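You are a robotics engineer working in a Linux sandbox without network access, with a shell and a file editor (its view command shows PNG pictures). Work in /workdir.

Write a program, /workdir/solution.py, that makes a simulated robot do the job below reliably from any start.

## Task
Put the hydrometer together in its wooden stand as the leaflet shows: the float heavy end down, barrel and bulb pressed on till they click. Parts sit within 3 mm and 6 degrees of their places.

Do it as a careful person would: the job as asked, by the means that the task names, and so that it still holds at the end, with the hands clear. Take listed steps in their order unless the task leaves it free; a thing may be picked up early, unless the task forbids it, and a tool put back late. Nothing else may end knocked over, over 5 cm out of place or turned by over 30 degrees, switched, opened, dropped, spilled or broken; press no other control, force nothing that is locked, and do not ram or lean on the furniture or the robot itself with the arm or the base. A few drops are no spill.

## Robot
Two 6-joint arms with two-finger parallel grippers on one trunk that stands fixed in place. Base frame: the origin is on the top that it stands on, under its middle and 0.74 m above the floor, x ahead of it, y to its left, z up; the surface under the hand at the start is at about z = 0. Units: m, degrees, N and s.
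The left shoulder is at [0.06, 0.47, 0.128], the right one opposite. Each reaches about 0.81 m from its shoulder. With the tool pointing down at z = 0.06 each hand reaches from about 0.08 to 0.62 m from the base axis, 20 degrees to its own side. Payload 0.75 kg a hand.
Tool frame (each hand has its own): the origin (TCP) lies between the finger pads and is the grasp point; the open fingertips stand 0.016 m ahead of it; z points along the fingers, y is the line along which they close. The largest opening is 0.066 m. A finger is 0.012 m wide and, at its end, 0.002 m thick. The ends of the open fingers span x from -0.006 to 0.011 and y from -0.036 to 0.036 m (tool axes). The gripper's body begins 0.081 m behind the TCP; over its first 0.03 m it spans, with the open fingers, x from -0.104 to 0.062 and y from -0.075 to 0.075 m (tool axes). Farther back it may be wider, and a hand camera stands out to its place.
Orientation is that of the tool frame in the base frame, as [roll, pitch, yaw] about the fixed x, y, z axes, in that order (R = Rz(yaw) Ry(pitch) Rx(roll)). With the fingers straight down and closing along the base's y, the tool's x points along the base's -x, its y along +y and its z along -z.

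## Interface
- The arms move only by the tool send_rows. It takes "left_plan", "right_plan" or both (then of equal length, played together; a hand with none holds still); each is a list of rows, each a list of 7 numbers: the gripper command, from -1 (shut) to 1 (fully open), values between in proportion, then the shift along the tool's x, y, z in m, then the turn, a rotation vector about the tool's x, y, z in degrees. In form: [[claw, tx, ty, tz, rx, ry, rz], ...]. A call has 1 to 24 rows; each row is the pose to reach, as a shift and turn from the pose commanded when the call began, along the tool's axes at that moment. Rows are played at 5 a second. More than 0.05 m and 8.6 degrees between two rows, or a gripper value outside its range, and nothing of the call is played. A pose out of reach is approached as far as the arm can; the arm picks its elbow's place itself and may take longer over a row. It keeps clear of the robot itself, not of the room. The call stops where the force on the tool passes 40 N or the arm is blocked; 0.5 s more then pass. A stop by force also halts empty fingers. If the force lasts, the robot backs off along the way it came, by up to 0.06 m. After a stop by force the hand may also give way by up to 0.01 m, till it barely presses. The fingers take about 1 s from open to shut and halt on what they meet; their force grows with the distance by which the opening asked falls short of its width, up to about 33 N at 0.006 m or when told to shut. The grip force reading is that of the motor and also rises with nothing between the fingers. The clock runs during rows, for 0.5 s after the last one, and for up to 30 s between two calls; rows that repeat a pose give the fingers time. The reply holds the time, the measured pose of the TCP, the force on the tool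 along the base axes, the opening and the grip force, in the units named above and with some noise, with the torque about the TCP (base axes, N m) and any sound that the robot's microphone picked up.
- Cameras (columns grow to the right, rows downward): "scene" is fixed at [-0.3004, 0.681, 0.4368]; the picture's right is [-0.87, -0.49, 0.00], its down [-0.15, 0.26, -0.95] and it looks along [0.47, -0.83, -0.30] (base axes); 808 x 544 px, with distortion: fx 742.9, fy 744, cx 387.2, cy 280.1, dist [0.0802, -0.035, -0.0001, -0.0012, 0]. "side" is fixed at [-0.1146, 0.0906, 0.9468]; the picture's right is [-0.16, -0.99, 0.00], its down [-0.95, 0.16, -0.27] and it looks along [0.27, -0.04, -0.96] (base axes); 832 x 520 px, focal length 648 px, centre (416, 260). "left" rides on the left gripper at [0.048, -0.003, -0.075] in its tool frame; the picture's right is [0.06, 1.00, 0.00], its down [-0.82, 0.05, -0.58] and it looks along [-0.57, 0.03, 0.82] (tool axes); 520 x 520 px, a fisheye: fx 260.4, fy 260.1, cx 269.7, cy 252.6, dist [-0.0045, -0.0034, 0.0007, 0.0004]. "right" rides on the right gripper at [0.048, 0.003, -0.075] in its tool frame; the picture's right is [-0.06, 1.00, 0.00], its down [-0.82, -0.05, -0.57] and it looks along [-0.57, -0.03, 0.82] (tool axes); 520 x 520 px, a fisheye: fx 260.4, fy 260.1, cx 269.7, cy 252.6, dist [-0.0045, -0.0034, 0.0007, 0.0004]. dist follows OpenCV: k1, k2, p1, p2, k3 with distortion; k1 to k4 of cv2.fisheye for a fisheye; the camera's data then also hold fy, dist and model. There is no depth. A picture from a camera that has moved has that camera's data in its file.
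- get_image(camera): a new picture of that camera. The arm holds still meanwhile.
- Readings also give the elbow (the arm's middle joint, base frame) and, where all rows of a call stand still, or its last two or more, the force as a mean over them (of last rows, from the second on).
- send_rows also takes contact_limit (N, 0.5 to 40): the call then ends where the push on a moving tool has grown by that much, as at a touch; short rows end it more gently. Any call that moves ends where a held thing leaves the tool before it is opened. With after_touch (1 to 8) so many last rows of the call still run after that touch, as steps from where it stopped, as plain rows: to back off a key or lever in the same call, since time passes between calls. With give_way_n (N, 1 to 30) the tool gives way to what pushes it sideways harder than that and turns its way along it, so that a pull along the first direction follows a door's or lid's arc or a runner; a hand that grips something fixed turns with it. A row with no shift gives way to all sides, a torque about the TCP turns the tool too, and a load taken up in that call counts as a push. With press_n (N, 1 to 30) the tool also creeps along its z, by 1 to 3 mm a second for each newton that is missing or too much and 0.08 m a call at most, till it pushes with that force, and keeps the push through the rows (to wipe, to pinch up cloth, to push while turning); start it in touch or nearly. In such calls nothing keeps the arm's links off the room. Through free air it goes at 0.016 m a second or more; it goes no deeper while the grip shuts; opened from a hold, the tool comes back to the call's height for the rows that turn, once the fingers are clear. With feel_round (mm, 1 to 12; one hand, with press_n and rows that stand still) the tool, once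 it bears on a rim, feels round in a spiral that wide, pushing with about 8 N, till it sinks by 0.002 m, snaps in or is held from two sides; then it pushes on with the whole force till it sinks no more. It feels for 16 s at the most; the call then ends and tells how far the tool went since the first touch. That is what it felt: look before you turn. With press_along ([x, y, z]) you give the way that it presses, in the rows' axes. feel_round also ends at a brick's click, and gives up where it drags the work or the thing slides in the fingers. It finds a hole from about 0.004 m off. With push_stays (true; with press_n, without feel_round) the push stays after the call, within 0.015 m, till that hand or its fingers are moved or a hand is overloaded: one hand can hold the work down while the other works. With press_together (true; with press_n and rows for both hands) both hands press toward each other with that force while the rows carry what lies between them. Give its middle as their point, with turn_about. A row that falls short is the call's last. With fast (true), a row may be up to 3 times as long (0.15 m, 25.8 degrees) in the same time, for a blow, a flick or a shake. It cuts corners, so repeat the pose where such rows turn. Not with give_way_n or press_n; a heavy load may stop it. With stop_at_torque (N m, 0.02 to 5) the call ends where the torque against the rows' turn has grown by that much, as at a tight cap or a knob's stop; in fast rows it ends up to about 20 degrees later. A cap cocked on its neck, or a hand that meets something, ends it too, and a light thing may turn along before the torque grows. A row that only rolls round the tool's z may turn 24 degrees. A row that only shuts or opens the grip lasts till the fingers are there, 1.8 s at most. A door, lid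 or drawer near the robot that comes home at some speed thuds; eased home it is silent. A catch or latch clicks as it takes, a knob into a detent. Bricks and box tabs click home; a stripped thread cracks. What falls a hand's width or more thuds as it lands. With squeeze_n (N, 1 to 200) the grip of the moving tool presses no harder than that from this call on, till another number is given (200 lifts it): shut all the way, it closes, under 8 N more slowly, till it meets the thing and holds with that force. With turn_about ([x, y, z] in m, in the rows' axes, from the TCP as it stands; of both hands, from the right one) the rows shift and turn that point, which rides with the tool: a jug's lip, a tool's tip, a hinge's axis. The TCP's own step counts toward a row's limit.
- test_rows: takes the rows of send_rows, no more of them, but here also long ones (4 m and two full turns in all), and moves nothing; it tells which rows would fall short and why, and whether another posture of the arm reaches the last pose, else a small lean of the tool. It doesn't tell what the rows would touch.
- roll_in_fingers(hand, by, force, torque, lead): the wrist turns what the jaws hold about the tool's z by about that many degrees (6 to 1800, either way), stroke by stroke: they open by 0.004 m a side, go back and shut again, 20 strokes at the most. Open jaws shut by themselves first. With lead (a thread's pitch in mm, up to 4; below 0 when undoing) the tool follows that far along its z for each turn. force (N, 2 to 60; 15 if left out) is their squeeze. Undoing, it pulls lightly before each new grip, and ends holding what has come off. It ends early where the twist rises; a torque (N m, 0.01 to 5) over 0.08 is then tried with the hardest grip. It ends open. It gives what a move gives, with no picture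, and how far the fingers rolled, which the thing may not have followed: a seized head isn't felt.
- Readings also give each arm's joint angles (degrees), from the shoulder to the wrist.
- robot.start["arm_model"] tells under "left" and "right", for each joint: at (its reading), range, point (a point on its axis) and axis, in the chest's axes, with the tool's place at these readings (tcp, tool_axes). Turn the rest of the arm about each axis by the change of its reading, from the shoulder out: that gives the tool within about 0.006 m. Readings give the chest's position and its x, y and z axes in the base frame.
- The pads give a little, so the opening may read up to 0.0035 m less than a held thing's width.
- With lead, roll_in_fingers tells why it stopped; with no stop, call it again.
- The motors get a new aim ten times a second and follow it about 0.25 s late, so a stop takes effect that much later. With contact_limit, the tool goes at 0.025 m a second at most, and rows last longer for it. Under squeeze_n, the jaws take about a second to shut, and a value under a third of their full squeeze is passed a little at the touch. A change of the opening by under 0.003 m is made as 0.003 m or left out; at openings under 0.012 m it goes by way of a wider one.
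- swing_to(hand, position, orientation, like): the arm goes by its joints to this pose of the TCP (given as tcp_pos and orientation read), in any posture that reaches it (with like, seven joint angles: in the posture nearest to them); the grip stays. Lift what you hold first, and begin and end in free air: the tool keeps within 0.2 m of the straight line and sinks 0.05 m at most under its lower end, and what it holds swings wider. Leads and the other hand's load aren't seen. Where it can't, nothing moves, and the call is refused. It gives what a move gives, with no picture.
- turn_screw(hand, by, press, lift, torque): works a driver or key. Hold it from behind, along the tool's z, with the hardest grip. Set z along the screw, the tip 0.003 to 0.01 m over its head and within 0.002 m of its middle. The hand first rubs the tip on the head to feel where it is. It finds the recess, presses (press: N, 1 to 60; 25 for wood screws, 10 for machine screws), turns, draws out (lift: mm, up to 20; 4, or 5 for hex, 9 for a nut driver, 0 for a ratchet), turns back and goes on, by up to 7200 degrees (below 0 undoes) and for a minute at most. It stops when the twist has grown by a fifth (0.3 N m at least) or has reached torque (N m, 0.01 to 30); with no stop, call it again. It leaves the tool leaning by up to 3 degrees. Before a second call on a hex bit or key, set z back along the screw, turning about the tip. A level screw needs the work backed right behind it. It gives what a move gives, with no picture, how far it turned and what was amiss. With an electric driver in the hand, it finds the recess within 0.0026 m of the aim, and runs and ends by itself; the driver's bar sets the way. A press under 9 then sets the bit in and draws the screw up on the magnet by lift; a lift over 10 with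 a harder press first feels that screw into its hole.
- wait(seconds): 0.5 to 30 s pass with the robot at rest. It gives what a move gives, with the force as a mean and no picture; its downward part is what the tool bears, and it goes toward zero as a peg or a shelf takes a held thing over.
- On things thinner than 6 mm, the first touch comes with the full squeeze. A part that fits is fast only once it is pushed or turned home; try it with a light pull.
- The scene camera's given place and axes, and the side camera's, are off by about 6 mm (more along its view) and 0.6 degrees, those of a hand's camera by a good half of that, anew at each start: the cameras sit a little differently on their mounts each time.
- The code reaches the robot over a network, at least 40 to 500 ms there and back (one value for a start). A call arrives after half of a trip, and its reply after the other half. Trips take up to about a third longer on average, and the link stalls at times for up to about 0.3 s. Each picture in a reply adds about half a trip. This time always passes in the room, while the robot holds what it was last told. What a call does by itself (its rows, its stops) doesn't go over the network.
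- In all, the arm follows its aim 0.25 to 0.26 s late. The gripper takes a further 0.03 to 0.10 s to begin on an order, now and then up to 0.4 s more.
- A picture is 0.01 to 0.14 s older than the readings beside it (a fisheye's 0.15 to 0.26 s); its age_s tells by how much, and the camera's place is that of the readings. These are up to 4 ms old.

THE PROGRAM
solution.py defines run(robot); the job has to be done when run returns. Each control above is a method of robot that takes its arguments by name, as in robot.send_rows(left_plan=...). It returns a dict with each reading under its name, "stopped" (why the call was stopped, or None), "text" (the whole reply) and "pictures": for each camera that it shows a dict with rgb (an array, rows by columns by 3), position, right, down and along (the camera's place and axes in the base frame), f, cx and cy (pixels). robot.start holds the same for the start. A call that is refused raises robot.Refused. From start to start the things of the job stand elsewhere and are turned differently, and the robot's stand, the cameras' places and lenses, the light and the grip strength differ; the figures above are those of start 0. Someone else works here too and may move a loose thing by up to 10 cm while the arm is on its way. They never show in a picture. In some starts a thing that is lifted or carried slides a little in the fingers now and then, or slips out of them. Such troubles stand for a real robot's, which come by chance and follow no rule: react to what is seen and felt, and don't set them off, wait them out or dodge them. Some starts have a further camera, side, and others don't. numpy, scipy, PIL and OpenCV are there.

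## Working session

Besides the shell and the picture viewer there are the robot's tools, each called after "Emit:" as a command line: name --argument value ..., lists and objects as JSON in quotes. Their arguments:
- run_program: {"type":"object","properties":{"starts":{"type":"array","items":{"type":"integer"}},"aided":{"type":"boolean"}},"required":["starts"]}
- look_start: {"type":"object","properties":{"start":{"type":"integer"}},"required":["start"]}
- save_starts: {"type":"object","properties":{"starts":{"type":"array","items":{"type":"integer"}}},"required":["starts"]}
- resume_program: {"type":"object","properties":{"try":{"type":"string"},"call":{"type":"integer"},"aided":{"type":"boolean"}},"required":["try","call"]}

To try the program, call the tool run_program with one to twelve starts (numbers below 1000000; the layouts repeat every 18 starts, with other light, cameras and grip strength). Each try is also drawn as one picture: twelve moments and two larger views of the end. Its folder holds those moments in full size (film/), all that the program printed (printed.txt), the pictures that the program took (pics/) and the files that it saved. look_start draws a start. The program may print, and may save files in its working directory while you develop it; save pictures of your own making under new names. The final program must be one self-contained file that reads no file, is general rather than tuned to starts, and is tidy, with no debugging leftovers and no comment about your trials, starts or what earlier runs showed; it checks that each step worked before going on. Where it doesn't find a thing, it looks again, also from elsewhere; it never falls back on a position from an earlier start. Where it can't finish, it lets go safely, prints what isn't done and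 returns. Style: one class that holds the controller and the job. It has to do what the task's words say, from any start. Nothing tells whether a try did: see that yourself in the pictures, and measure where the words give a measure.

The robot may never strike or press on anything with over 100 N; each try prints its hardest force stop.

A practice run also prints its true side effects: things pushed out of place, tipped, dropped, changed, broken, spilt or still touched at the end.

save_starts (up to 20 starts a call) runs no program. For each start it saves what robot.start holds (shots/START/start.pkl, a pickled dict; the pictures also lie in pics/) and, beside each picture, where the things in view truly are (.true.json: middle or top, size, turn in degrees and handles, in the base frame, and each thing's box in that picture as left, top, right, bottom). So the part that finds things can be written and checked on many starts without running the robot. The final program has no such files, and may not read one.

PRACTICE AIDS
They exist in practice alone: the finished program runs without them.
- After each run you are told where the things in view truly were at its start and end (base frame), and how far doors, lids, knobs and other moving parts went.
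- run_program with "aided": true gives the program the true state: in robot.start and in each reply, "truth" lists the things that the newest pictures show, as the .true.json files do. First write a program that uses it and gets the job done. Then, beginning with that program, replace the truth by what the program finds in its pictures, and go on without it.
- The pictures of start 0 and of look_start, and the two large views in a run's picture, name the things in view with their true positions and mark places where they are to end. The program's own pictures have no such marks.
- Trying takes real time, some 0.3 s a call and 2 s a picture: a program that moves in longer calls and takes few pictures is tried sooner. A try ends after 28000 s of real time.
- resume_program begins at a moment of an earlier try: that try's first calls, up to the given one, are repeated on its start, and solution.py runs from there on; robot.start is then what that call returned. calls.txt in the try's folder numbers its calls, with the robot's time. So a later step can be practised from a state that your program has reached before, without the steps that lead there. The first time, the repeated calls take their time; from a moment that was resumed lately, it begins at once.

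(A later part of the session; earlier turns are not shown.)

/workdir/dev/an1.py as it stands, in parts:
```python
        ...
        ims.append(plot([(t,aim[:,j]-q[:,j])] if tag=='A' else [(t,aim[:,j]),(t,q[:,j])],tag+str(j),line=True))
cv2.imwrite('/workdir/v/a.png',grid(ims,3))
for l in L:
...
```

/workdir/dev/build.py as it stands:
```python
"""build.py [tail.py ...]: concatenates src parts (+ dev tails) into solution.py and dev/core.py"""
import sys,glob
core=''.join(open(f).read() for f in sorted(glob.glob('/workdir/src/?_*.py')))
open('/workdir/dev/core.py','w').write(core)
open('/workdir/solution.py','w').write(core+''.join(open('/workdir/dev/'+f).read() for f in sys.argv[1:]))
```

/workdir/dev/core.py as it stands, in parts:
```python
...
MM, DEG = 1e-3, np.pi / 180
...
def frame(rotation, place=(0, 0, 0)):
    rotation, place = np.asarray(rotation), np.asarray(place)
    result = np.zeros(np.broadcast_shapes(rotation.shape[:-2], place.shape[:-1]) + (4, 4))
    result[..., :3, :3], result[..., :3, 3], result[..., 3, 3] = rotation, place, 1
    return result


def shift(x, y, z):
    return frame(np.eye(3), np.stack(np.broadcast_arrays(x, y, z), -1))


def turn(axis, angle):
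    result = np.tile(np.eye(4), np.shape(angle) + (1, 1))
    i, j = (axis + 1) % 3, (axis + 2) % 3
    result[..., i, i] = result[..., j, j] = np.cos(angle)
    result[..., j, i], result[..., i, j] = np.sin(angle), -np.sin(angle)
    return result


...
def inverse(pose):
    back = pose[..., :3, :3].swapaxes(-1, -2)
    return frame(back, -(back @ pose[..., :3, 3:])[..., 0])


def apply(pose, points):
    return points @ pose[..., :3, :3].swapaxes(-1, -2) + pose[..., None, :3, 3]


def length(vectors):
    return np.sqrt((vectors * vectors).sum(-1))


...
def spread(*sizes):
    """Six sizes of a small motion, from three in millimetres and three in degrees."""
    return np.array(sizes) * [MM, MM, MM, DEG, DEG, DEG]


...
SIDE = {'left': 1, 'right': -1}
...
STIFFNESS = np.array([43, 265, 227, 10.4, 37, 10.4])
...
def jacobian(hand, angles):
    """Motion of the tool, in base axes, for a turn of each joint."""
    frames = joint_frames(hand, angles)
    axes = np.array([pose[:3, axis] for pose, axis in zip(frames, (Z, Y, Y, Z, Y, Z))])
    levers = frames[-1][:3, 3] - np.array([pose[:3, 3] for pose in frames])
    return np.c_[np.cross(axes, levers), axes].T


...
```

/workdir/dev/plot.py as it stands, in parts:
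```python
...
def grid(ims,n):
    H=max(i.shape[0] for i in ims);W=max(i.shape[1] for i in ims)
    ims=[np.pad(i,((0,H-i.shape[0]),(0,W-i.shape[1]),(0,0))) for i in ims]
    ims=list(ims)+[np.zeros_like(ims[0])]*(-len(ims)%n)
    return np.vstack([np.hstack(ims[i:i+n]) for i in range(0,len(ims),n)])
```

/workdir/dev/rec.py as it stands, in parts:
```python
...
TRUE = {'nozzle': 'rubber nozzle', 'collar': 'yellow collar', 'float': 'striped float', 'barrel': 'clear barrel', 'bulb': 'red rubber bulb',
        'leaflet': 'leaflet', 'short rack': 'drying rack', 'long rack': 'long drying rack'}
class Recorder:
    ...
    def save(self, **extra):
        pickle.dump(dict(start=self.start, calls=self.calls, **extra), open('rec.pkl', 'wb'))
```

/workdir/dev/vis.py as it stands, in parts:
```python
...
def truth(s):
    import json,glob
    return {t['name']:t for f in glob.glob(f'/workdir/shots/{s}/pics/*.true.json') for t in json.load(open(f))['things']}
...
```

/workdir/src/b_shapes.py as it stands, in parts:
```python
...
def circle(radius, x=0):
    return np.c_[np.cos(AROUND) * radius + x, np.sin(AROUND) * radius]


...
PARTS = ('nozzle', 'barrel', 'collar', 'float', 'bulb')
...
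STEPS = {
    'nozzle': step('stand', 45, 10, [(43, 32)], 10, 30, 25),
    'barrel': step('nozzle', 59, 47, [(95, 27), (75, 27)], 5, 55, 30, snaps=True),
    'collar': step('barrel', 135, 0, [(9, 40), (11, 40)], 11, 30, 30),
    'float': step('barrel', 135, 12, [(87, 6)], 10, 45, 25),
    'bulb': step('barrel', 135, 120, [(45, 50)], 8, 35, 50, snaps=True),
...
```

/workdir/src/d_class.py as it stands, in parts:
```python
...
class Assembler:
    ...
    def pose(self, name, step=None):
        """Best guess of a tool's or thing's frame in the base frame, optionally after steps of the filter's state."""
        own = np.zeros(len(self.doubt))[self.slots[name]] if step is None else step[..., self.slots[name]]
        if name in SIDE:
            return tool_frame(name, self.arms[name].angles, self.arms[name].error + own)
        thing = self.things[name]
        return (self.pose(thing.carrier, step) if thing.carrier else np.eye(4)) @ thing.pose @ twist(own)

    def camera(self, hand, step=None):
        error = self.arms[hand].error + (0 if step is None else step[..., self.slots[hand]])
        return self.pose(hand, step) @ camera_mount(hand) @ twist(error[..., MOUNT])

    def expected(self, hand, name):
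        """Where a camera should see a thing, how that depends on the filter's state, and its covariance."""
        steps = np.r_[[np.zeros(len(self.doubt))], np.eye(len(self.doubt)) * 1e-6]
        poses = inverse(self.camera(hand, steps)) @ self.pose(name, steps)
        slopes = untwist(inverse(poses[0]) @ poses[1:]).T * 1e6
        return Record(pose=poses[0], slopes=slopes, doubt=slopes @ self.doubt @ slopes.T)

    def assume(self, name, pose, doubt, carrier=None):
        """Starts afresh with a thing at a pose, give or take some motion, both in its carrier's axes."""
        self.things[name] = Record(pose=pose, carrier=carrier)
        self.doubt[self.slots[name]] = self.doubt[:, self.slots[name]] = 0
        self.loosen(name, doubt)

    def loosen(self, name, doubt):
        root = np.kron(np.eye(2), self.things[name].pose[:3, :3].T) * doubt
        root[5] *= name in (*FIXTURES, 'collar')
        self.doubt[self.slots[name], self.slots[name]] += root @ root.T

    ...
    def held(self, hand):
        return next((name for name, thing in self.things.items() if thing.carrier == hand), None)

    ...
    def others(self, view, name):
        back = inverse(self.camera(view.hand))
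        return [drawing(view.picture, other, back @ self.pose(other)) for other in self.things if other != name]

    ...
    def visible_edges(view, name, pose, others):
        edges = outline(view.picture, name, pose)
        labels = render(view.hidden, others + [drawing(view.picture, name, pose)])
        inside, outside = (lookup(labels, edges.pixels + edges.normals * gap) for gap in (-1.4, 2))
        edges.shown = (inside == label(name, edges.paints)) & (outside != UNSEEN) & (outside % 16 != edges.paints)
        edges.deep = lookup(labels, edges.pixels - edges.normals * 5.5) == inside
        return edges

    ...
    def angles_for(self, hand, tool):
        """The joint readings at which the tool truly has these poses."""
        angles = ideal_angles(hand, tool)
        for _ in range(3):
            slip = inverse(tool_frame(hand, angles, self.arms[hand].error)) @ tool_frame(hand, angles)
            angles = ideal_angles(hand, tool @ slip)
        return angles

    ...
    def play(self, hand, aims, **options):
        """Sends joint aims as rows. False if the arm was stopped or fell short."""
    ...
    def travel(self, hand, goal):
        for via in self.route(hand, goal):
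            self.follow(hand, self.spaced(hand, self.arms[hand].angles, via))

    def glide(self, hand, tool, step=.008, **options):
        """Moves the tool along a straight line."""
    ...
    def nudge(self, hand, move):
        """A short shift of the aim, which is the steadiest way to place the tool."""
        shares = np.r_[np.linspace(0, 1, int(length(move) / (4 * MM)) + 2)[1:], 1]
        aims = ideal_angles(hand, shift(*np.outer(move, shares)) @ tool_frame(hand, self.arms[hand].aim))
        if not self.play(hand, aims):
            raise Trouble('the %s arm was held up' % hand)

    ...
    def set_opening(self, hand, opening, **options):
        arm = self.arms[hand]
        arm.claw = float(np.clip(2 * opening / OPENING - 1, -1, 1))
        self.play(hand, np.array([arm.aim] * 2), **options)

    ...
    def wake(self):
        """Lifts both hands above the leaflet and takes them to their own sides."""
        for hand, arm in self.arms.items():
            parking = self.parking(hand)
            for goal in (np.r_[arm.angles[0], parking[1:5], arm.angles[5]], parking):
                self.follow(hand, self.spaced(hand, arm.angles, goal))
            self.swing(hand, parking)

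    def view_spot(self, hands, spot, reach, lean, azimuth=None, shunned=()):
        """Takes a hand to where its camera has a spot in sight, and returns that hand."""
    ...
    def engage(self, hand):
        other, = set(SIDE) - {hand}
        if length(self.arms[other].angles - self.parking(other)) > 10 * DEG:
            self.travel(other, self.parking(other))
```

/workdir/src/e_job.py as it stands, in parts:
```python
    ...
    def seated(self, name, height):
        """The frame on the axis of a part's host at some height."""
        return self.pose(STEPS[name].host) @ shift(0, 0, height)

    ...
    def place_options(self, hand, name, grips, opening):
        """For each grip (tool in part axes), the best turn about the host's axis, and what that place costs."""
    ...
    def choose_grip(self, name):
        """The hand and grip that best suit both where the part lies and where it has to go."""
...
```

```bash
cd /workdir; cat >> src/e_job.py <<'E'

    # ------------------------------------------------------------ taking a part

    def pick(self, name):
        choice = self.choose_grip(name)
        hand, arm, task = choice.hand, self.arms[choice.hand], STEPS[name]
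        self.engage(hand)
        self.set_opening(hand, choice.opening)
        self.travel(hand, self.angles_for(hand, self.pose(name) @ choice.grip @ shift(0, 0, -.05)))
        for back in (.03, .015):
            self.look(hand)
            self.glide(hand, self.pose(name) @ choice.grip @ shift(0, 0, -back))
        self.look(hand)
        for _ in range(4):
            miss = (self.pose(name) @ choice.grip - self.pose(hand))[:3, 3]
            if length(miss) < 1 * MM:
                break
            self.nudge(hand, miss if length(miss) < 6 * MM else miss * .8)
        self.look(hand)
        self.set_opening(hand, 0)
        print('grip', arm.opening)
        part = inverse(self.pose(hand)) @ self.pose(name)
        self.assume(name, part, spread(1.5, 1.5, 1.5, 2, 2, 2), hand)
        self.look(hand)
        self.glide(hand, shift(0, 0, task.lift) @ self.pose(hand), .005)
        self.loosen(name, spread(1, 1, 1, 2, 2, 2))
        self.look(hand)
        return choice

    # ------------------------------------------------------------ putting a part in its place

    def aligned(self, hand, name, height):
        """The tool's pose that has the held part on its host's axis, with its foot at some height."""
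        part, seat = self.pose(name), self.seated(name, height)
        swing = Rotation.align_vectors([seat[:3, Z]], [part[:3, Z]])[0].as_matrix()
        return frame(swing @ part[:3, :3], seat[:3, 3]) @ inverse(self.things[name].pose)

    def foot(self, name):
        """Where a part's foot is, in its host's frame."""
        return (inverse(self.seated(name, 0)) @ self.pose(name))[:3, 3]

    def lower(self, hand, name, height):
        self.nudge(hand, (self.seated(name, height) - self.pose(name))[:3, 3])
        print('   lower', name, round(height / MM, 1), self.foot(name) / MM, self.arms[hand].force)

    def press(self, hand, name):
        arm = self.arms[hand]
        free, posture = arm.aim.copy(), arm.angles.copy()
        self.heard = ''
        for force in (4, 8, 12, 16, 20, 24, 28, 32):
            foot = self.foot(name)
            goal = self.angles_for(hand, self.aligned(hand, name, foot[Z]))
            aim = free + goal - posture - jacobian(hand, goal)[Z] * force / STIFFNESS
            ok = self.play(hand, np.linspace(arm.aim, aim, 4)[[1, 2, 3, 3]])
            print('   press', force, ok, self.foot(name) / MM, (arm.angles - goal) / DEG, arm.force, 'click' in self.heard)
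            if 'click' in self.heard or not ok:
                break
        goal = self.angles_for(hand, self.aligned(hand, name, self.foot(name)[Z]))
        self.play(hand, np.linspace(arm.aim, free + goal - posture, 4)[[1, 2, 3, 3]])
        print('   eased', self.foot(name) / MM, arm.force)

    def insert(self, hand, name, opening):
        task, grip = STEPS[name], inverse(self.things[name].pose)
        spin, cost = self.place_options(hand, name, grip[None], opening)
        self.travel(hand, self.angles_for(hand, self.seated(name, task.entry + .025) @ spin[0] @ grip))
        for gap in (.015, .008):
            self.look(hand)
            self.glide(hand, self.aligned(hand, name, task.entry + gap))
        self.look(hand)
        self.lower(hand, name, task.entry + .004)
        self.look(hand)
        for _ in range(5):
            self.lower(hand, name, task.entry + .002)
            if length(self.foot(name)[:2]) < .6 * MM:
                break
        end = task.entry - .004 if task.snaps else {'nozzle': .013, 'collar': .06, 'float': .058}[name]
        height = task.entry + .002
        while height > end:
            height = max(end, height - (.003 if height > task.entry - .02 else .01))
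            self.lower(hand, name, height)
        self.look(hand)
        if task.snaps:
            self.press(hand, name)
            self.look(hand)
        self.set_opening(hand, opening)
        self.assume(name, shift(0, 0, task.seat), spread(.5, .5, 2, 1, 1, 30), task.host)
        self.look(hand)
        self.glide(hand, self.pose(hand) @ shift(0, 0, -.06))
        self.look(hand)
E
cat > dev/t1.py <<'E'


STAND = {2: (.12, -.02), 3: (.12, -.02), 7: (.12, -.02), 8: (.12, -.02), 6: (.13, -.03), 16: (.18, -.08), 17: (.19, .007)}
LAYOUT = 9
MID = dict(nozzle=.0295, barrel=.0675, collar=.007, float=.0475, bulb=.036)


class Debug(Assembler):
    count = 0

    def look(self, hand):
        v = super().look(hand); R = self.robot; self.count += 1
        im = cv2.resize((255 * (v.picture['rgb'][:, :, ::-1] / 255.) ** .7).astype(np.uint8), None, fx=2, fy=2, interpolation=cv2.INTER_CUBIC)
        for n in self.things:
            e = self.visible_edges(v, n, self.expected(hand, n).pose, self.others(v, n))
            for u in e.pixels[e.shown]: cv2.circle(im, tuple(int(a * 16) for a in (u + .5) * 2 - .5), 14, (255, 0, 255) if v.seen[n] else (0, 0, 255), -1, shift=4)
        cv2.imwrite('look%02d.jpg' % self.count, im)
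        print('look', self.count, 'call', len(R.calls), hand, ' '.join(n[:6] + {True: '+', False: '-'}[s] for n, s in v.seen.items() if s is not None))
        n = self.held(hand)
        if n and TRUE[n] in R.truth:
            t = R.truth[TRUE[n]]; T = self.pose(n)
            print('    held', n, 'est-true', (apply(T, np.array([[0, 0, MID[n]]]))[0] - t['centre']) / MM, 'stand err', (self.pose('stand')[:3, 3] - self.stand) / MM, 'tilt', round(np.degrees(np.arccos(T[2, 2])), 1), t['tilt'], 'inhand', self.things[n].pose[:3, 3] / MM, self.things[n].pose[:3, 2], 'open', self.arms[hand].opening)
        R.views.append(dict(hand=hand, picture=v.picture, camera=self.camera(hand), poses={n: self.pose(n) for n in self.things}, truth=dict(R.truth), opening=self.arms[hand].opening, held=n, tool=self.pose(hand)))
        return v


def run(robot):
    R = Recorder(robot); R.views = []; A = Debug(R)
    try:
        for n, t in TRUE.items():
            if t not in R.truth: print('no', t); continue
            t = R.truth[t]; c = t['centre']; T = shift(c[0], c[1], max(0, t['foot_top_z'][0])) @ turn(Z, t['yaw'] * DEG)
            if n == 'leaflet': T = shift(c[0], c[1], 0) @ turn(Z, t['yaw'] * DEG) @ shift(0, -.0965, 0)
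            if n == 'bulb': T = shift(*c) @ turn(Z, t['yaw'] * DEG) @ turn(Y, -78 * DEG) @ shift(0, 0, -.036)
            A.assume(n, T, spread(2, 2, 0, 0, 0, 1) if 'rack' in n else spread(10, 10, 0, 0, 0, 3) if n == 'leaflet' else spread(2, 2, 1, 1, 1, 5) if n != 'bulb' else spread(3, 3, 1, 3, 3, 10))
        s = STAND.get(LAYOUT, (.18, .02)); A.stand = np.r_[s, 0]
        A.assume('stand', shift(*s, 0) @ turn(Z, -90 * DEG), spread(.2, .2, 0, 0, 0, 1))
        A.wake()
        for h in SIDE:
            for y, az in ((.1, 180), (0, -90 * SIDE[h])):
                A.view_spot([h], (.17, y * SIDE[h], 0), .27, 0, az * DEG); A.look(h)
        for n in PARTS:
            print('=====', n)
            c = A.pick(n); A.insert(c.hand, n, c.opening)
            R.get_image(camera='scene')
    except Exception: traceback.print_exc()
    R.save(views=R.views)
E
python dev/build.py rec.py t1.py
```

```text
(no output)
```

Emit:
run_program --starts '[9]' --aided true

```text
start 9: the program ran to its end; ended at 319 s after 251 calls; force stops 1, the hardest at 41 N; side effects: none; picture: runs/016_start9/film.png
truly, at the start (base frame, m): rubber nozzle middle [0.094, -0.006, 0.03], turned 114.0 degrees; yellow collar middle [0.258, -0.086, 0.007], turned 165.0 degrees; striped float middle [0.128, -0.109, 0.056], turned -98.0 degrees; clear barrel middle [0.146, 0.241, 0.076], turned -115.0 degrees; red rubber bulb middle [0.232, -0.3, 0.023], turned -174.0 degrees; leaflet middle [0.445, 0.012, 0.133], turned -100.0 degrees; drying rack middle [0.127, 0.2, 0.025], turned -115.0 degrees; long drying rack middle [0.116, -0.193, 0.02], turned -98.0 degrees
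truly, at the end (base frame, m): rubber nozzle middle [0.181, 0.021, 0.04], turned 90.0 degrees; yellow collar middle [0.072, -0.004, 0.02], turned -156.0 degrees; striped float middle [0.061, 0.07, 0.007], turned 155.0 degrees; clear barrel middle [0.32, -0.069, 0.013], turned 174.0 degrees; red rubber bulb middle [0.21, -0.109, 0.023], turned 3.0 degrees; long drying rack middle [0.115, -0.196, 0.02], turned -98.0 degrees; leaflet middle [0.445, 0.012, 0.133], turned -100.0 degrees; drying rack middle [0.127, 0.2, 0.025], turned -115.0 degrees
ops so far', '1, the hardest at 41 N')]
   lower bulb 137.0 [  0.53   0.45 136.58] [-1.8 -4.5 -2.4]
  !! call 234 t 296.9 None [('stops so far', '1, the hardest at 41 N')]
   lower bulb 134.0 [ -0.4   -1.76 136.71] [-0.8 -3.4  0.2]
  !! call 235 t 298.2 None [('stops so far', '1, the hardest at 41 N')]
   lower bulb 131.0 [ -3.17  -0.46 134.04] [-1.  -0.3  3.1]
look 68 call 236 right short + barrel- bulb-
    held bulb est-true [ 0.1  -0.29  1.3 ] stand err [0.02 0.02 0.  ] tilt 0.8 1 inhand [36.5  -0.79 36.39] [-0.77 -0.   -0.64] open 0.0397
  !! call 237 t 300.2 None [('stops so far', '1, the hardest at 41 N')]
   press 4 True [  4.75   1.29 123.56] [-0.22  0.5   0.64 -0.71  0.56 -0.22] [ 0.3 -0.4  0. ] False
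  !! call 238 t 301.6 None [('stops so far', '1, the hardest at 41 N')]
   press 8 True [  8.84   2.02 104.54] [-0.36  0.99  0.76 -1.74  1.47 -0.18] [-1.4 -0.8  1.2] False
  !! call 239 t 303.1 None [('stops so far', '1, the hardest at 41 N')]
   press 12 True [10.49  0.19 88.96] [-0.08  0.51  0.64 -3.08  1.86  0.42] [0.7 1.2 9.8] False
  !! call 240 t 304.6 None [('stops so far', '1, the hardest at 41 N')]
   press 16 True [ 8.35  1.32 84.34] [ 0.01 -0.37  0.19 -3.63  1.64 -0.33] [-1.4 -1.1 19.8] False
  !! call 241 t 306.6 None [('stops so far', '1, the hardest at 41 N')]
   press 20 True [13.95  4.09 69.17] [-0.18  0.11  0.82 -5.29  1.65 -0.23] [-1.8 -1.7 20.7] False
  !! call 242 t 308.0 None [('stops so far', '1, the hardest at 41 N')]
   press 24 True [14.27  6.68 67.55] [-0.03 -1.34  0.22 -7.83  1.72  0.75] [-4.4 -8.2 32.5] False
  !! call 243 t 310.0 None [('stops so far', '1, the hardest at 41 N')]
   press 28 True [36.24 42.95 33.4 ] [ -3.84   0.84   1.58 -11.36   0.94  -0.4 ] [ 5.8 -9.  21.4] False
  !! call 244 t 311.5 None [('stops so far', '1, the hardest at 41 N')]
   press 32 True [ 43.88   5.69 -31.96] [ -0.09   3.38   3.04 -13.95   0.82  -0.15] [0.3 1.  2.9] False
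  !! call 245 t 312.9 None [('stops so far', '1, the hardest at 41 N')]
   eased [ 13.36   4.13 -40.57] [ -6.2 -27.6   7.6]
look 69 call 246 right stand+ barrel- bulb-
    held bulb est-true [  0.5    6.54 -25.88] stand err [0.02 0.02 0.  ] tilt 1.3 84 inhand [36.5  -0.79 36.39] [-0.77 -0.   -0.64] open 0.0413
  !! call 247 t 315.0 None [('stops so far', '1, the hardest at 41 N')]
look 70 call 248 right stand+ short + nozzle- barrel- collar-
  !! call 249 t 318.0 None [('stops so far', '1, the hardest at 41 N')]
look 71 call 250 right stand+ short + barrel- collar- bulb-
```

```bash
cd /workdir; cat runs/016_start9/printed.txt
```

```text
look 1 call 9 left stand+ short + long r+ nozzle+ barrel- collar+ float+ bulb+
look 2 call 11 left stand+ short + long r+ nozzle+ collar+ float+ bulb+
look 3 call 14 right stand+ short + long r+ nozzle+ collar- float+ bulb+
look 4 call 16 right stand+ short + long r+ nozzle+ barrel- collar-
===== nozzle
look 5 call 19 right stand+ short + long r+ nozzle+ float+
look 6 call 21 right stand+ short + long r+ nozzle+
look 7 call 23 right stand+ short + long r+ nozzle+
look 8 call 28 right short + long r+ nozzle+
grip 0.02
look 9 call 30 right short + long r+ nozzle-
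    held nozzle est-true [-1.41 -0.08  0.49] stand err [0.03 0.03 0.  ] tilt 0.7 0 inhand [30.23 -0.21 41.38] [-0.64  0.01 -0.77] open 0.02
look 10 call 32 right short + long r+ nozzle-
    held nozzle est-true [-1.3   0.19  1.05] stand err [0.03 0.03 0.  ] tilt 1.0 0 inhand [30.23 -0.21 41.38] [-0.64  0.01 -0.77] open 0.02
look 11 call 35 right stand+ short + nozzle-
    held nozzle est-true [-0.78  1.12  0.92] stand err [0.03 0.03 0.  ] tilt 0.3 1 inhand [30.23 -0.21 41.38] [-0.64  0.01 -0.77] open 0.02
look 12 call 37 right stand+ short + nozzle-
    held nozzle est-true [-0.43  0.97  1.59] stand err [0.03 0.03 0.  ] tilt 0.5 1 inhand [30.23 -0.21 41.38] [-0.64  0.01 -0.77] open 0.0203
look 13 call 39 right stand+ short + nozzle-
    held nozzle est-true [-0.66  0.92  1.05] stand err [0.03 0.03 0.  ] tilt 0.2 1 inhand [30.23 -0.21 41.38] [-0.64  0.01 -0.77] open 0.0203
   lower nozzle 49.0 [-0.8  0.9 48.8] [1.1 0.1 1.6]
look 14 call 41 right stand+ short + nozzle-
    held nozzle est-true [-0.32  1.29  1.84] stand err [0.03 0.03 0.  ] tilt 0.2 1 inhand [30.23 -0.21 41.38] [-0.64  0.01 -0.77] open 0.0203
   lower nozzle 47.0 [-1.13  0.91 47.37] [0.4 0.3 3.3]
   lower nozzle 47.0 [ 0.96 -0.02 44.02] [1.  1.6 1.8]
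   lower nozzle 47.0 [ 1.07 -0.31 43.95] [-2.  -3.7  0.4]
   lower nozzle 47.0 [ 0.92 -0.42 45.56] [-2.4 -5.4 -2.1]
   lower nozzle 47.0 [ 0.29  0.01 47.08] [-1.9 -4.2 -1.6]
   lower nozzle 44.0 [ 0.18  0.14 47.09] [-1.6 -3.2  1.5]
   lower nozzle 41.0 [-1.36  1.42 42.91] [-0.8 -3.2  1.7]
   lower nozzle 38.0 [-1.57  1.63 40.27] [1.2 1.1 2.6]
   lower nozzle 35.0 [-0.25 -0.15 34.94] [0.8 1.  2. ]
   lower nozzle 32.0 [ 0.09 -0.39 32.45] [ 0.7 -0.1  3.4]
   lower nozzle 29.0 [-0.27 -0.14 28.52] [-0.2  0.9  2.5]
   lower nozzle 26.0 [-0.58 -0.11 24.86] [1.1 0.5 2.9]
   lower nozzle 23.0 [-0.25 -0.26 23.94] [-0.1  1.   2.5]
   lower nozzle 13.0 [-0.49 -0.39 13.59] [0.5 0.9 3. ]
look 15 call 56 right stand+ nozzle-
    held nozzle est-true [-1.24  0.9   0.93] stand err [0.03 0.03 0.  ] tilt 0.2 0 inhand [30.23 -0.21 41.38] [-0.64  0.01 -0.77] open 0.0203
look 16 call 58 right stand+ nozzle+ barrel-
look 17 call 60 right stand+ short + long r+ nozzle+ barrel-
===== barrel
look 18 call 64 right short + barrel-
look 19 call 66 right short + barrel-
look 20 call 68 right barrel-
look 21 call 72 right barrel-
grip 0.0257
look 22 call 74 right barrel-
    held barrel est-true [-1.09 -0.36  0.37] stand err [0.03 0.03 0.  ] tilt 0.1 0 inhand [91.16  0.27 37.24] [-0.94  0.   -0.34] open 0.0257
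look 23 call 76 right barrel-
    held barrel est-true [-2.39 -0.71  0.38] stand err [0.03 0.03 0.  ] tilt 0.8 1 inhand [91.16  0.27 37.24] [-0.94  0.   -0.34] open 0.0257
look 24 call 78 right short + barrel-
    held barrel est-true [-0.57  0.01  0.32] stand err [0.02 0.03 0.  ] tilt 1.8 2 inhand [91.16  0.27 37.24] [-0.94  0.   -0.34] open 0.0257
look 25 call 80 right short + barrel-
    held barrel est-true [-0.39  0.8   0.49] stand err [0.02 0.03 0.  ] tilt 1.4 1 inhand [91.16  0.27 37.24] [-0.94  0.   -0.34] open 0.0257
look 26 call 82 right short + barrel-
    held barrel est-true [-0.23 -0.01  0.16] stand err [0.02 0.03 0.  ] tilt 1.0 1 inhand [91.16  0.27 37.24] [-0.94  0.   -0.34] open 0.0257
   lower barrel 63.0 [-0.99 -0.97 62.75] [-0.5  0.3  2.5]
look 27 call 84 right short + barrel-
    held barrel est-true [-0.83  0.05  0.32] stand err [0.02 0.03 0.  ] tilt 1.0 1 inhand [91.16  0.27 37.24] [-0.94  0.   -0.34] open 0.0257
   lower barrel 61.0 [-0.71  0.3  60.3 ] [-0.5  1.1  2.2]
   lower barrel 61.0 [-0.18  1.03 59.87] [0.  1.8 0.7]
   lower barrel 61.0 [ 0.16  0.84 59.35] [1.  1.9 0.9]
   lower barrel 61.0 [ 0.43  0.4  58.95] [ 1.4  3.4 -1.6]
   lower barrel 58.0 [ 1.33 -0.63 57.87] [ 2.2  4.5 -1. ]
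   lower barrel 55.0 [ 0.28 -0.59 58.09] [-0.4 -2.1  0.9]
look 28 call 91 right short + barrel-
    held barrel est-true [-0.33  0.28  0.9 ] stand err [0.02 0.03 0.  ] tilt 0.8 1 inhand [91.16  0.27 37.24] [-0.94  0.   -0.34] open 0.0257
   press 4 True [ 1.22  0.88 53.99] [ 0.1   0.46  0.11  0.43 -0.26 -1.03] [-0.9 -0.8  4.2] False
   press 8 True [ 3.24  1.54 50.31] [ 0.01  0.02 -0.19 -2.44 -1.06  0.83] [-0.8  0.2 11.4] False
  !! call 94 t 125.7 None [('heard', 'snap')]
   press 12 True [ 4.42  2.   46.5 ] [ 0.19 -0.19 -0.24 -2.86 -1.79  0.84] [-2.4 -1.9 18. ] False
   press 16 True [ 6.27  3.64 43.84] [ 0.3  -0.66 -0.27 -4.11 -2.57  0.75] [-2.3 -1.4 21.6] False
   press 20 True [10.77  5.03 32.67] [ 0.2  -0.14 -0.03 -5.55 -2.97  0.65] [-2.3 -1.6 22.8] False
   press 24 True [12.53  5.74 21.49] [ 0.48 -0.52 -0.05 -6.62 -3.82  0.13] [-3.8  0.3 25.9] False
   press 28 True [19.64  7.46 -0.02] [ 0.3  -0.02  0.12 -9.43 -4.49  0.28] [-3.6  3.6 28.3] False
  !! call 99 t 133.2 stopped in row 4 (right hand): the force on the tool passed its limit at 41 N (the readings are from after the stop); the commanded pose is now the measured one [('stops so far', '1, the hardest at 41 N')]
   press 32 False [ 14.81   9.58 -11.54] [ 0.75 -1.15 -0.43 -9.02 -5.42 -0.36] [ 2.8  7.3 -2. ] False
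  !! call 100 t 134.6 None [('stops so far', '1, the hardest at 41 N')]
   eased [ 3.29  1.65 -8.82] [-2.7 -6.8  1.1]
look 29 call 101 right stand+ short + nozzle- barrel-
    held barrel est-true [ -1.84  13.71 -60.3 ] stand err [0.02 0.03 0.  ] tilt 1.1 15 inhand [91.16  0.27 37.24] [-0.94  0.   -0.34] open 0.0243
  !! call 102 t 136.6 None [('stops so far', '1, the hardest at 41 N')]
look 30 call 103 right stand+ short + nozzle+ barrel-
  !! call 104 t 139.7 None [('stops so far', '1, the hardest at 41 N')]
look 31 call 105 right stand+ short + nozzle+ barrel-
===== collar
  !! call 107 t 142.4 None [('stops so far', '1, the hardest at 41 N')]
  !! call 108 t 145.0 None [('stops so far', '1, the hardest at 41 N')]
look 32 call 109 right stand+ short + long r+ nozzle+ barrel- collar-
  !! call 110 t 147.3 None [('stops so far', '1, the hardest at 41 N')]
look 33 call 111 right stand+ short + nozzle+ barrel- collar-
  !! call 112 t 149.3 None [('stops so far', '1, the hardest at 41 N')]
look 34 call 113 right stand+ short + nozzle+ barrel- collar-
  !! call 114 t 151.4 None [('stops so far', '1, the hardest at 41 N')]
  !! call 115 t 152.5 None [('stops so far', '1, the hardest at 41 N')]
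look 35 call 116 right stand+ short + nozzle+ collar-
  !! call 117 t 154.7 None [('stops so far', '1, the hardest at 41 N')]
grip 0.0262
look 36 call 118 right stand+ nozzle+ collar-
    held collar est-true [ 2.3  -0.48  0.63] stand err [0.02 0.03 0.  ] tilt 0.2 0 inhand [ 7.02 -0.57 20.36] [-0.42  0.01 -0.91] open 0.0262
  !! call 119 t 157.5 None [('stops so far', '1, the hardest at 41 N')]
look 37 call 120 right stand+ long r+ nozzle+ barrel- collar-
    held collar est-true [ 1.68 -1.1   0.28] stand err [0.02 0.03 0.  ] tilt 0.6 1 inhand [ 7.02 -0.57 20.36] [-0.42  0.01 -0.91] open 0.0262
  !! call 121 t 160.0 None [('stops so far', '1, the hardest at 41 N')]
  !! call 122 t 162.5 None [('stops so far', '1, the hardest at 41 N')]
  !! call 123 t 164.0 None [('stops so far', '1, the hardest at 41 N')]
look 38 call 124 right stand+ short + long r+ nozzle+ barrel- collar-
    held collar est-true [ 0.43 -0.78  0.89] stand err [0.02 0.03 0.  ] tilt 0.6 1 inhand [ 7.02 -0.57 20.36] [-0.42  0.01 -0.91] open 0.0262
  !! call 125 t 165.8 None [('stops so far', '1, the hardest at 41 N')]
look 39 call 126 right stand+ short + long r+ nozzle+ barrel- collar- float+
    held collar est-true [ 0.49 -0.66  0.9 ] stand err [0.03 0.03 0.  ] tilt 0.7 1 inhand [ 7.02 -0.57 20.36] [-0.42  0.01 -0.91] open 0.0262
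  !! call 127 t 167.4 None [('stops so far', '1, the hardest at 41 N')]
look 40 call 128 right stand+ short + long r+ nozzle+ barrel- collar-
    held collar est-true [ 0.53 -0.79  1.04] stand err [0.03 0.03 0.  ] tilt 0.5 0 inhand [ 7.02 -0.57 20.36] [-0.42  0.01 -0.91] open 0.0262
  !! call 129 t 169.1 None [('stops so far', '1, the hardest at 41 N')]
   lower collar 139.0 [ -0.84   1.41 141.27] [2.9 8.8 2.8]
look 41 call 130 right stand+ short + long r+ nozzle+ barrel- collar-
    held collar est-true [ 1.18 -0.11  1.44] stand err [0.03 0.03 0.  ] tilt 0.9 1 inhand [ 7.02 -0.57 20.36] [-0.42  0.01 -0.91] open 0.0262
  !! call 131 t 171.0 None [('stops so far', '1, the hardest at 41 N')]
   lower collar 137.0 [ -0.49   1.26 137.56] [3.9 8.5 6.1]
  !! call 132 t 172.0 None [('stops so far', '1, the hardest at 41 N')]
   lower collar 137.0 [ -0.22   1.11 137.5 ] [3.5 8.  5.9]
  !! call 133 t 173.1 None [('stops so far', '1, the hardest at 41 N')]
   lower collar 137.0 [ -0.25   1.09 137.49] [3.9 8.7 6.3]
  !! call 134 t 174.2 None [('stops so far', '1, the hardest at 41 N')]
   lower collar 137.0 [  0.35   0.7  137.31] [3.6 8.5 5.5]
  !! call 135 t 175.2 None [('stops so far', '1, the hardest at 41 N')]
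   lower collar 137.0 [  0.42   0.17 137.29] [3.4 8.5 6.9]
  !! call 136 t 176.3 None [('stops so far', '1, the hardest at 41 N')]
   lower collar 134.0 [ -1.04   0.26 137.68] [4.3 8.3 7.5]
  !! call 137 t 177.6 None [('stops so far', '1, the hardest at 41 N')]
   lower collar 131.0 [ -0.77  -0.93 137.44] [ 3.4  6.1 10.7]
  !! call 138 t 179.0 None [('stops so far', '1, the hardest at 41 N')]
   lower collar 128.0 [ -1.13  -2.87 135.63] [ 1.5  3.2 13.9]
  !! call 139 t 180.5 None [('stops so far', '1, the hardest at 41 N')]
   lower collar 125.0 [ -1.34  -4.2  131.05] [-0.8  1.2 16.7]
  !! call 140 t 181.9 None [('stops so far', '1, the hardest at 41 N')]
   lower collar 122.0 [ -2.28   1.09 124.88] [ 1.3  1.2 18.5]
  !! call 141 t 183.2 None [('stops so far', '1, the hardest at 41 N')]
   lower collar 119.0 [  1.61   2.42 105.94] [ 2.3  4.7 13.2]
  !! call 142 t 184.7 None [('stops so far', '1, the hardest at 41 N')]
   lower collar 116.0 [  4.41   1.16 105.46] [-3.9 -6.3 -1.9]
  !! call 143 t 186.2 None [('stops so far', '1, the hardest at 41 N')]
   lower collar 113.0 [  0.7    0.6  112.89] [-4.4 -8.4 -2.2]
  !! call 144 t 187.6 None [('stops so far', '1, the hardest at 41 N')]
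   lower collar 103.0 [ -0.35   1.44 106.81] [1.7 2.  2.2]
  !! call 145 t 189.3 None [('stops so far', '1, the hardest at 41 N')]
   lower collar 93.0 [-0.62 -0.39 93.86] [1.1 1.3 4.3]
  !! call 146 t 190.7 None [('stops so far', '1, the hardest at 41 N')]
   lower collar 83.0 [-1.38 -1.43 83.92] [0.9 0.7 3.5]
  !! call 147 t 192.2 None [('stops so far', '1, the hardest at 41 N')]
   lower collar 73.0 [-1.61 -2.09 74.26] [0.8 1.9 4.6]
  !! call 148 t 193.7 None [('stops so far', '1, the hardest at 41 N')]
   lower collar 63.0 [-2.16 -2.45 64.43] [-1.2  2.2  4.4]
  !! call 149 t 194.9 None [('stops so far', '1, the hardest at 41 N')]
   lower collar 60.0 [-0.44 -3.7  58.39] [-0.4  3.4  4.9]
look 42 call 150 right stand+ short + long r+ nozzle- barrel- collar-
    held collar est-true [ 0.33  0.36 -2.93] stand err [0.03 0.03 0.  ] tilt 2.6 38 inhand [ 7.02 -0.57 20.36] [-0.42  0.01 -0.91] open 0.0262
  !! call 151 t 197.0 None [('stops so far', '1, the hardest at 41 N')]
look 43 call 152 right stand+ short + long r- barrel- collar-
  !! call 153 t 200.1 None [('stops so far', '1, the hardest at 41 N')]
look 44 call 154 right stand+ short + long r+ barrel- collar- float+
===== float
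  !! call 156 t 202.4 None [('stops so far', '1, the hardest at 41 N')]
  !! call 157 t 204.8 None [('heard', 'pop'), ('stops so far', '1, the hardest at 41 N')]
look 45 call 158 right stand+ short + long r+ collar- float+
  !! call 159 t 207.0 None [('stops so far', '1, the hardest at 41 N')]
look 46 call 160 right stand+ short + long r+ collar- float+
  !! call 161 t 208.8 None [('stops so far', '1, the hardest at 41 N')]
look 47 call 162 right stand+ short + long r+ collar- float+
  !! call 163 t 210.9 None [('stops so far', '1, the hardest at 41 N')]
  !! call 164 t 211.9 None [('stops so far', '1, the hardest at 41 N')]
look 48 call 165 right stand+ long r+ nozzle- collar- float+
  !! call 166 t 213.9 None [('stops so far', '1, the hardest at 41 N')]
grip 0.0049
look 49 call 167 right stand+ long r+ nozzle- collar- float+
    held float est-true [-0.31 -0.79  0.33] stand err [0.02 0.04 0.  ] tilt 0.4 0 inhand [40.8   0.03 87.42] [-0.43 -0.   -0.91] open 0.0049
  !! call 168 t 217.3 None [('stops so far', '1, the hardest at 41 N')]
look 50 call 169 right stand+ short + long r+ collar- float+
    held float est-true [-0.86 -0.62  0.44] stand err [0.02 0.04 0.  ] tilt 0.9 0 inhand [40.98  0.02 87.56] [-0.43 -0.   -0.9 ] open 0.0049
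  !! call 170 t 220.8 None [('stops so far', '1, the hardest at 41 N')]
  !! call 171 t 222.1 None [('stops so far', '1, the hardest at 41 N')]
look 51 call 172 right stand+ short + long r+ barrel- collar- float+
    held float est-true [-1.22  0.99  1.16] stand err [0.02 0.04 0.  ] tilt 0.7 1 inhand [41.13 -0.04 87.7 ] [-0.43 -0.   -0.9 ] open 0.0049
  !! call 173 t 223.9 None [('stops so far', '1, the hardest at 41 N')]
look 52 call 174 right stand+ short + long r+ barrel- collar- float+
    held float est-true [-1.03  0.32  1.38] stand err [0.02 0.04 0.  ] tilt 0.4 1 inhand [41.23 -0.05 87.81] [-0.43 -0.   -0.9 ] open 0.0049
  !! call 175 t 225.6 None [('stops so far', '1, the hardest at 41 N')]
look 53 call 176 right stand+ short + long r+ barrel- collar- float+
    held float est-true [-1.3   0.67  1.15] stand err [0.02 0.04 0.  ] tilt 0.9 2 inhand [41.31 -0.04 87.91] [-0.44 -0.   -0.9 ] open 0.0049
  !! call 177 t 227.4 None [('stops so far', '1, the hardest at 41 N')]
   lower float 139.0 [ -0.73  -0.27 138.73] [ 6.1 13.3  5.5]
look 54 call 178 right stand+ short + long r- barrel- collar- float+
    held float est-true [-0.69  0.15  0.4 ] stand err [0.02 0.04 0.  ] tilt 0.9 2 inhand [41.37 -0.04 87.99] [-0.44 -0.   -0.9 ] open 0.0049
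  !! call 179 t 229.1 None [('stops so far', '1, the hardest at 41 N')]
   lower float 137.0 [ -1.21  -0.36 135.36] [ 5.4 14.2  6.1]
  !! call 180 t 230.1 None [('stops so far', '1, the hardest at 41 N')]
   lower float 137.0 [  1.14   0.08 138.1 ] [-1.  -1.6 -3.8]
  !! call 181 t 231.2 None [('stops so far', '1, the hardest at 41 N')]
   lower float 137.0 [  1.47  -0.17 139.12] [ 0.5 -0.7 -1.9]
  !! call 182 t 232.2 None [('stops so far', '1, the hardest at 41 N')]
   lower float 137.0 [  0.27   0.37 139.28] [1.6 2.6 2.3]
  !! call 183 t 233.5 None [('stops so far', '1, the hardest at 41 N')]
   lower float 134.0 [ -1.58   1.09 134.55] [4.5 8.5 4.4]
  !! call 184 t 234.8 None [('stops so far', '1, the hardest at 41 N')]
   lower float 131.0 [ -0.84   0.23 124.6 ] [ 4.8 13.4  6.1]
  !! call 185 t 235.8 None [('stops so far', '1, the hardest at 41 N')]
   lower float 128.0 [  0.05  -0.32 125.11] [ 0.2  2.1 -3.8]
  !! call 186 t 236.9 None [('stops so far', '1, the hardest at 41 N')]
   lower float 125.0 [  0.05  -0.32 125.57] [ 0.   1.9 -4. ]
  !! call 187 t 238.0 None [('stops so far', '1, the hardest at 41 N')]
   lower float 122.0 [ -0.53   0.03 124.21] [ 5.5 13.5  5.7]
  !! call 188 t 239.2 None [('stops so far', '1, the hardest at 41 N')]
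   lower float 119.0 [  0.12  -0.44 118.81] [ 4.2 13.3  5.4]
  !! call 189 t 240.3 None [('stops so far', '1, the hardest at 41 N')]
   lower float 116.0 [ -0.74  -0.15 118.31] [ 4.5 10.9  3.8]
  !! call 190 t 241.5 None [('stops so far', '1, the hardest at 41 N')]
   lower float 113.0 [ -0.04  -0.56 110.61] [ 6.1 12.3  5.4]
  !! call 191 t 242.8 None [('stops so far', '1, the hardest at 41 N')]
   lower float 103.0 [ -0.7   -0.43 105.  ] [ 4.7 12.3  4.5]
  !! call 192 t 244.5 None [('stops so far', '1, the hardest at 41 N')]
   lower float 93.0 [ 1.79 -0.93 93.05] [ 4.5 11.3  3.9]
  !! call 193 t 245.9 None [('stops so far', '1, the hardest at 41 N')]
   lower float 83.0 [-0.5   0.29 87.74] [2.8 5.7 1.4]
  !! call 194 t 247.6 None [('stops so far', '1, the hardest at 41 N')]
   lower float 73.0 [-0.72  1.34 69.78] [ 3.8 10.   2.5]
  !! call 195 t 248.9 None [('stops so far', '1, the hardest at 41 N')]
   lower float 63.0 [ 0.28  1.17 60.42] [5.1 9.6 1.8]
  !! call 196 t 249.9 None [('stops so far', '1, the hardest at 41 N')]
   lower float 58.0 [ 0.    1.22 58.24] [ 5.1 10.9  2.4]
look 55 call 197 right stand+ short + long r- barrel- collar-
    held float est-true [-0.55  0.36  0.05] stand err [0.02 0.04 0.  ] tilt 0.6 1 inhand [41.37 -0.04 87.99] [-0.44 -0.   -0.9 ] open 0.0046
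  !! call 198 t 251.8 None [('stops so far', '1, the hardest at 41 N')]
look 56 call 199 right stand+ short + long r- barrel- collar-
  !! call 200 t 254.8 None [('stops so far', '1, the hardest at 41 N')]
look 57 call 201 right stand+ short + long r+ barrel- collar-
===== bulb
  !! call 203 t 257.4 None [('stops so far', '1, the hardest at 41 N')]
  !! call 204 t 259.1 None [('stops so far', '1, the hardest at 41 N')]
  !! call 205 t 264.1 None [('stops so far', '1, the hardest at 41 N')]
  !! call 206 t 265.8 None [('stops so far', '1, the hardest at 41 N')]
look 58 call 207 right long r+ bulb+
  !! call 208 t 267.7 None [('stops so far', '1, the hardest at 41 N')]
look 59 call 209 right long r+ bulb+
  !! call 210 t 269.6 None [('stops so far', '1, the hardest at 41 N')]
look 60 call 211 right long r+ bulb+
  !! call 212 t 271.8 None [('stops so far', '1, the hardest at 41 N')]
  !! call 213 t 272.8 None [('stops so far', '1, the hardest at 41 N')]
look 61 call 214 right long r+ bulb+
  !! call 215 t 274.8 None [('stops so far', '1, the hardest at 41 N')]
grip 0.0397
look 62 call 216 right long r+ bulb-
    held bulb est-true [0.96 0.8  1.41] stand err [0.02 0.02 0.  ] tilt 76.4 78 inhand [36.5  -0.79 36.39] [-0.77 -0.   -0.64] open 0.0397
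  !! call 217 t 277.4 None [('stops so far', '1, the hardest at 41 N')]
look 63 call 218 right long r+ bulb-
    held bulb est-true [0.76 1.29 1.84] stand err [0.02 0.02 0.  ] tilt 76.0 77 inhand [36.5  -0.79 36.39] [-0.77 -0.   -0.64] open 0.0397
  !! call 219 t 279.7 None [('stops so far', '1, the hardest at 41 N')]
  !! call 220 t 283.4 None [('stops so far', '1, the hardest at 41 N')]
  !! call 221 t 284.9 None [('stops so far', '1, the hardest at 41 N')]
look 64 call 222 right short + barrel- bulb-
    held bulb est-true [ 0.27 -0.54  1.99] stand err [0.02 0.02 0.  ] tilt 1.0 2 inhand [36.5  -0.79 36.39] [-0.77 -0.   -0.64] open 0.0397
  !! call 223 t 286.7 None [('stops so far', '1, the hardest at 41 N')]
look 65 call 224 right short + barrel- bulb-
    held bulb est-true [ 0.92 -0.41  1.38] stand err [0.02 0.02 0.  ] tilt 0.3 1 inhand [36.5  -0.79 36.39] [-0.77 -0.   -0.64] open 0.0397
  !! call 225 t 288.3 None [('stops so far', '1, the hardest at 41 N')]
look 66 call 226 right short + barrel- bulb-
    held bulb est-true [ 0.55 -0.33  1.63] stand err [0.02 0.02 0.  ] tilt 0.9 1 inhand [36.5  -0.79 36.39] [-0.77 -0.   -0.64] open 0.0397
  !! call 227 t 290.1 None [('stops so far', '1, the hardest at 41 N')]
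   lower bulb 139.0 [  0.06   0.14 138.46] [ 0.5 -0.5  2.4]
look 67 call 228 right short + barrel- bulb-
    held bulb est-true [0.14 0.21 1.71] stand err [0.02 0.02 0.  ] tilt 0.9 1 inhand [36.5  -0.79 36.39] [-0.77 -0.   -0.64] open 0.0397
  !! call 229 t 291.7 None [('stops so far', '1, the hardest at 41 N')]
   lower bulb 137.0 [ -0.16   1.17 136.67] [0.5 0.9 3.2]
  !! call 230 t 292.7 None [('stops so far', '1, the hardest at 41 N')]
   lower bulb 137.0 [  0.51   0.79 135.24] [1.1 2.  1.7]
  !! call 231 t 293.8 None [('stops so far', '1, the hardest at 41 N')]
   lower bulb 137.0 [  0.64   0.78 135.04] [-0.3  1.4  2. ]
  !! call 232 t 294.8 None [('stops so far', '1, the hardest at 41 N')]
   lower bulb 137.0 [  1.27   0.75 134.38] [-1.5 -5.1 -2.7]
  !! call 233 t 295.9 None [('stops so far', '1, the hardest at 41 N')]
   lower bulb 137.0 [  0.53   0.45 136.58] [-1.8 -4.5 -2.4]
  !! call 234 t 296.9 None [('stops so far', '1, the hardest at 41 N')]
   lower bulb 134.0 [ -0.4   -1.76 136.71] [-0.8 -3.4  0.2]
  !! call 235 t 298.2 None [('stops so far', '1, the hardest at 41 N')]
   lower bulb 131.0 [ -3.17  -0.46 134.04] [-1.  -0.3  3.1]
look 68 call 236 right short + barrel- bulb-
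    held bulb est-true [ 0.1  -0.29  1.3 ] stand err [0.02 0.02 0.  ] tilt 0.8 1 inhand [36.5  -0.79 36.39] [-0.77 -0.   -0.64] open 0.0397
  !! call 237 t 300.2 None [('stops so far', '1, the hardest at 41 N')]
   press 4 True [  4.75   1.29 123.56] [-0.22  0.5   0.64 -0.71  0.56 -0.22] [ 0.3 -0.4  0. ] False
  !! call 238 t 301.6 None [('stops so far', '1, the hardest at 41 N')]
   press 8 True [  8.84   2.02 104.54] [-0.36  0.99  0.76 -1.74  1.47 -0.18] [-1.4 -0.8  1.2] False
  !! call 239 t 303.1 None [('stops so far', '1, the hardest at 41 N')]
   press 12 True [10.49  0.19 88.96] [-0.08  0.51  0.64 -3.08  1.86  0.42] [0.7 1.2 9.8] False
  !! call 240 t 304.6 None [('stops so far', '1, the hardest at 41 N')]
   press 16 True [ 8.35  1.32 84.34] [ 0.01 -0.37  0.19 -3.63  1.64 -0.33] [-1.4 -1.1 19.8] False
  !! call 241 t 306.6 None [('stops so far', '1, the hardest at 41 N')]
   press 20 True [13.95  4.09 69.17] [-0.18  0.11  0.82 -5.29  1.65 -0.23] [-1.8 -1.7 20.7] False
  !! call 242 t 308.0 None [('stops so far', '1, the hardest at 41 N')]
   press 24 True [14.27  6.68 67.55] [-0.03 -1.34  0.22 -7.83  1.72  0.75] [-4.4 -8.2 32.5] False
  !! call 243 t 310.0 None [('stops so far', '1, the hardest at 41 N')]
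   press 28 True [36.24 42.95 33.4 ] [ -3.84   0.84   1.58 -11.36   0.94  -0.4 ] [ 5.8 -9.  21.4] False
  !! call 244 t 311.5 None [('stops so far', '1, the hardest at 41 N')]
   press 32 True [ 43.88   5.69 -31.96] [ -0.09   3.38   3.04 -13.95   0.82  -0.15] [0.3 1.  2.9] False
  !! call 245 t 312.9 None [('stops so far', '1, the hardest at 41 N')]
   eased [ 13.36   4.13 -40.57] [ -6.2 -27.6   7.6]
look 69 call 246 right stand+ barrel- bulb-
    held bulb est-true [  0.5    6.54 -25.88] stand err [0.02 0.02 0.  ] tilt 1.3 84 inhand [36.5  -0.79 36.39] [-0.77 -0.   -0.64] open 0.0413
  !! call 247 t 315.0 None [('stops so far', '1, the hardest at 41 N')]
look 70 call 248 right stand+ short + nozzle- barrel- collar-
  !! call 249 t 318.0 None [('stops so far', '1, the hardest at 41 N')]
look 71 call 250 right stand+ short + barrel- collar- bulb-
```

```bash
cd /workdir; cat > dev/sheet.py <<'E'
"""sheet.py RUN n1 n2 ... [crop]: contact sheet of look pictures"""
import sys,cv2,glob,numpy as np; from plot import grid
d=glob.glob('/workdir/runs/%03d_*'%int(sys.argv[1].split(':')[0])+(sys.argv[1].split(':')[1] if ':' in sys.argv[1] else ''))[0]; ims=[]
full='full' in sys.argv
for n in [a for a in sys.argv[2:] if a.isdigit()]:
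    im=cv2.imread('%s/look%02d.jpg'%(d,int(n))); im=cv2.resize(im,(660,660),interpolation=cv2.INTER_AREA) if full else im[150:810,210:870].copy()
    cv2.putText(im,n,(5,25),0,.8,(0,255,255),2); ims.append(im)
cv2.imwrite('/workdir/v/a.png',grid(ims,min(3,len(ims)) if len(ims)!=4 else 2))
E
cd dev; python sheet.py 16 8 10 19 27 35 38
```

```text
(no output)
```

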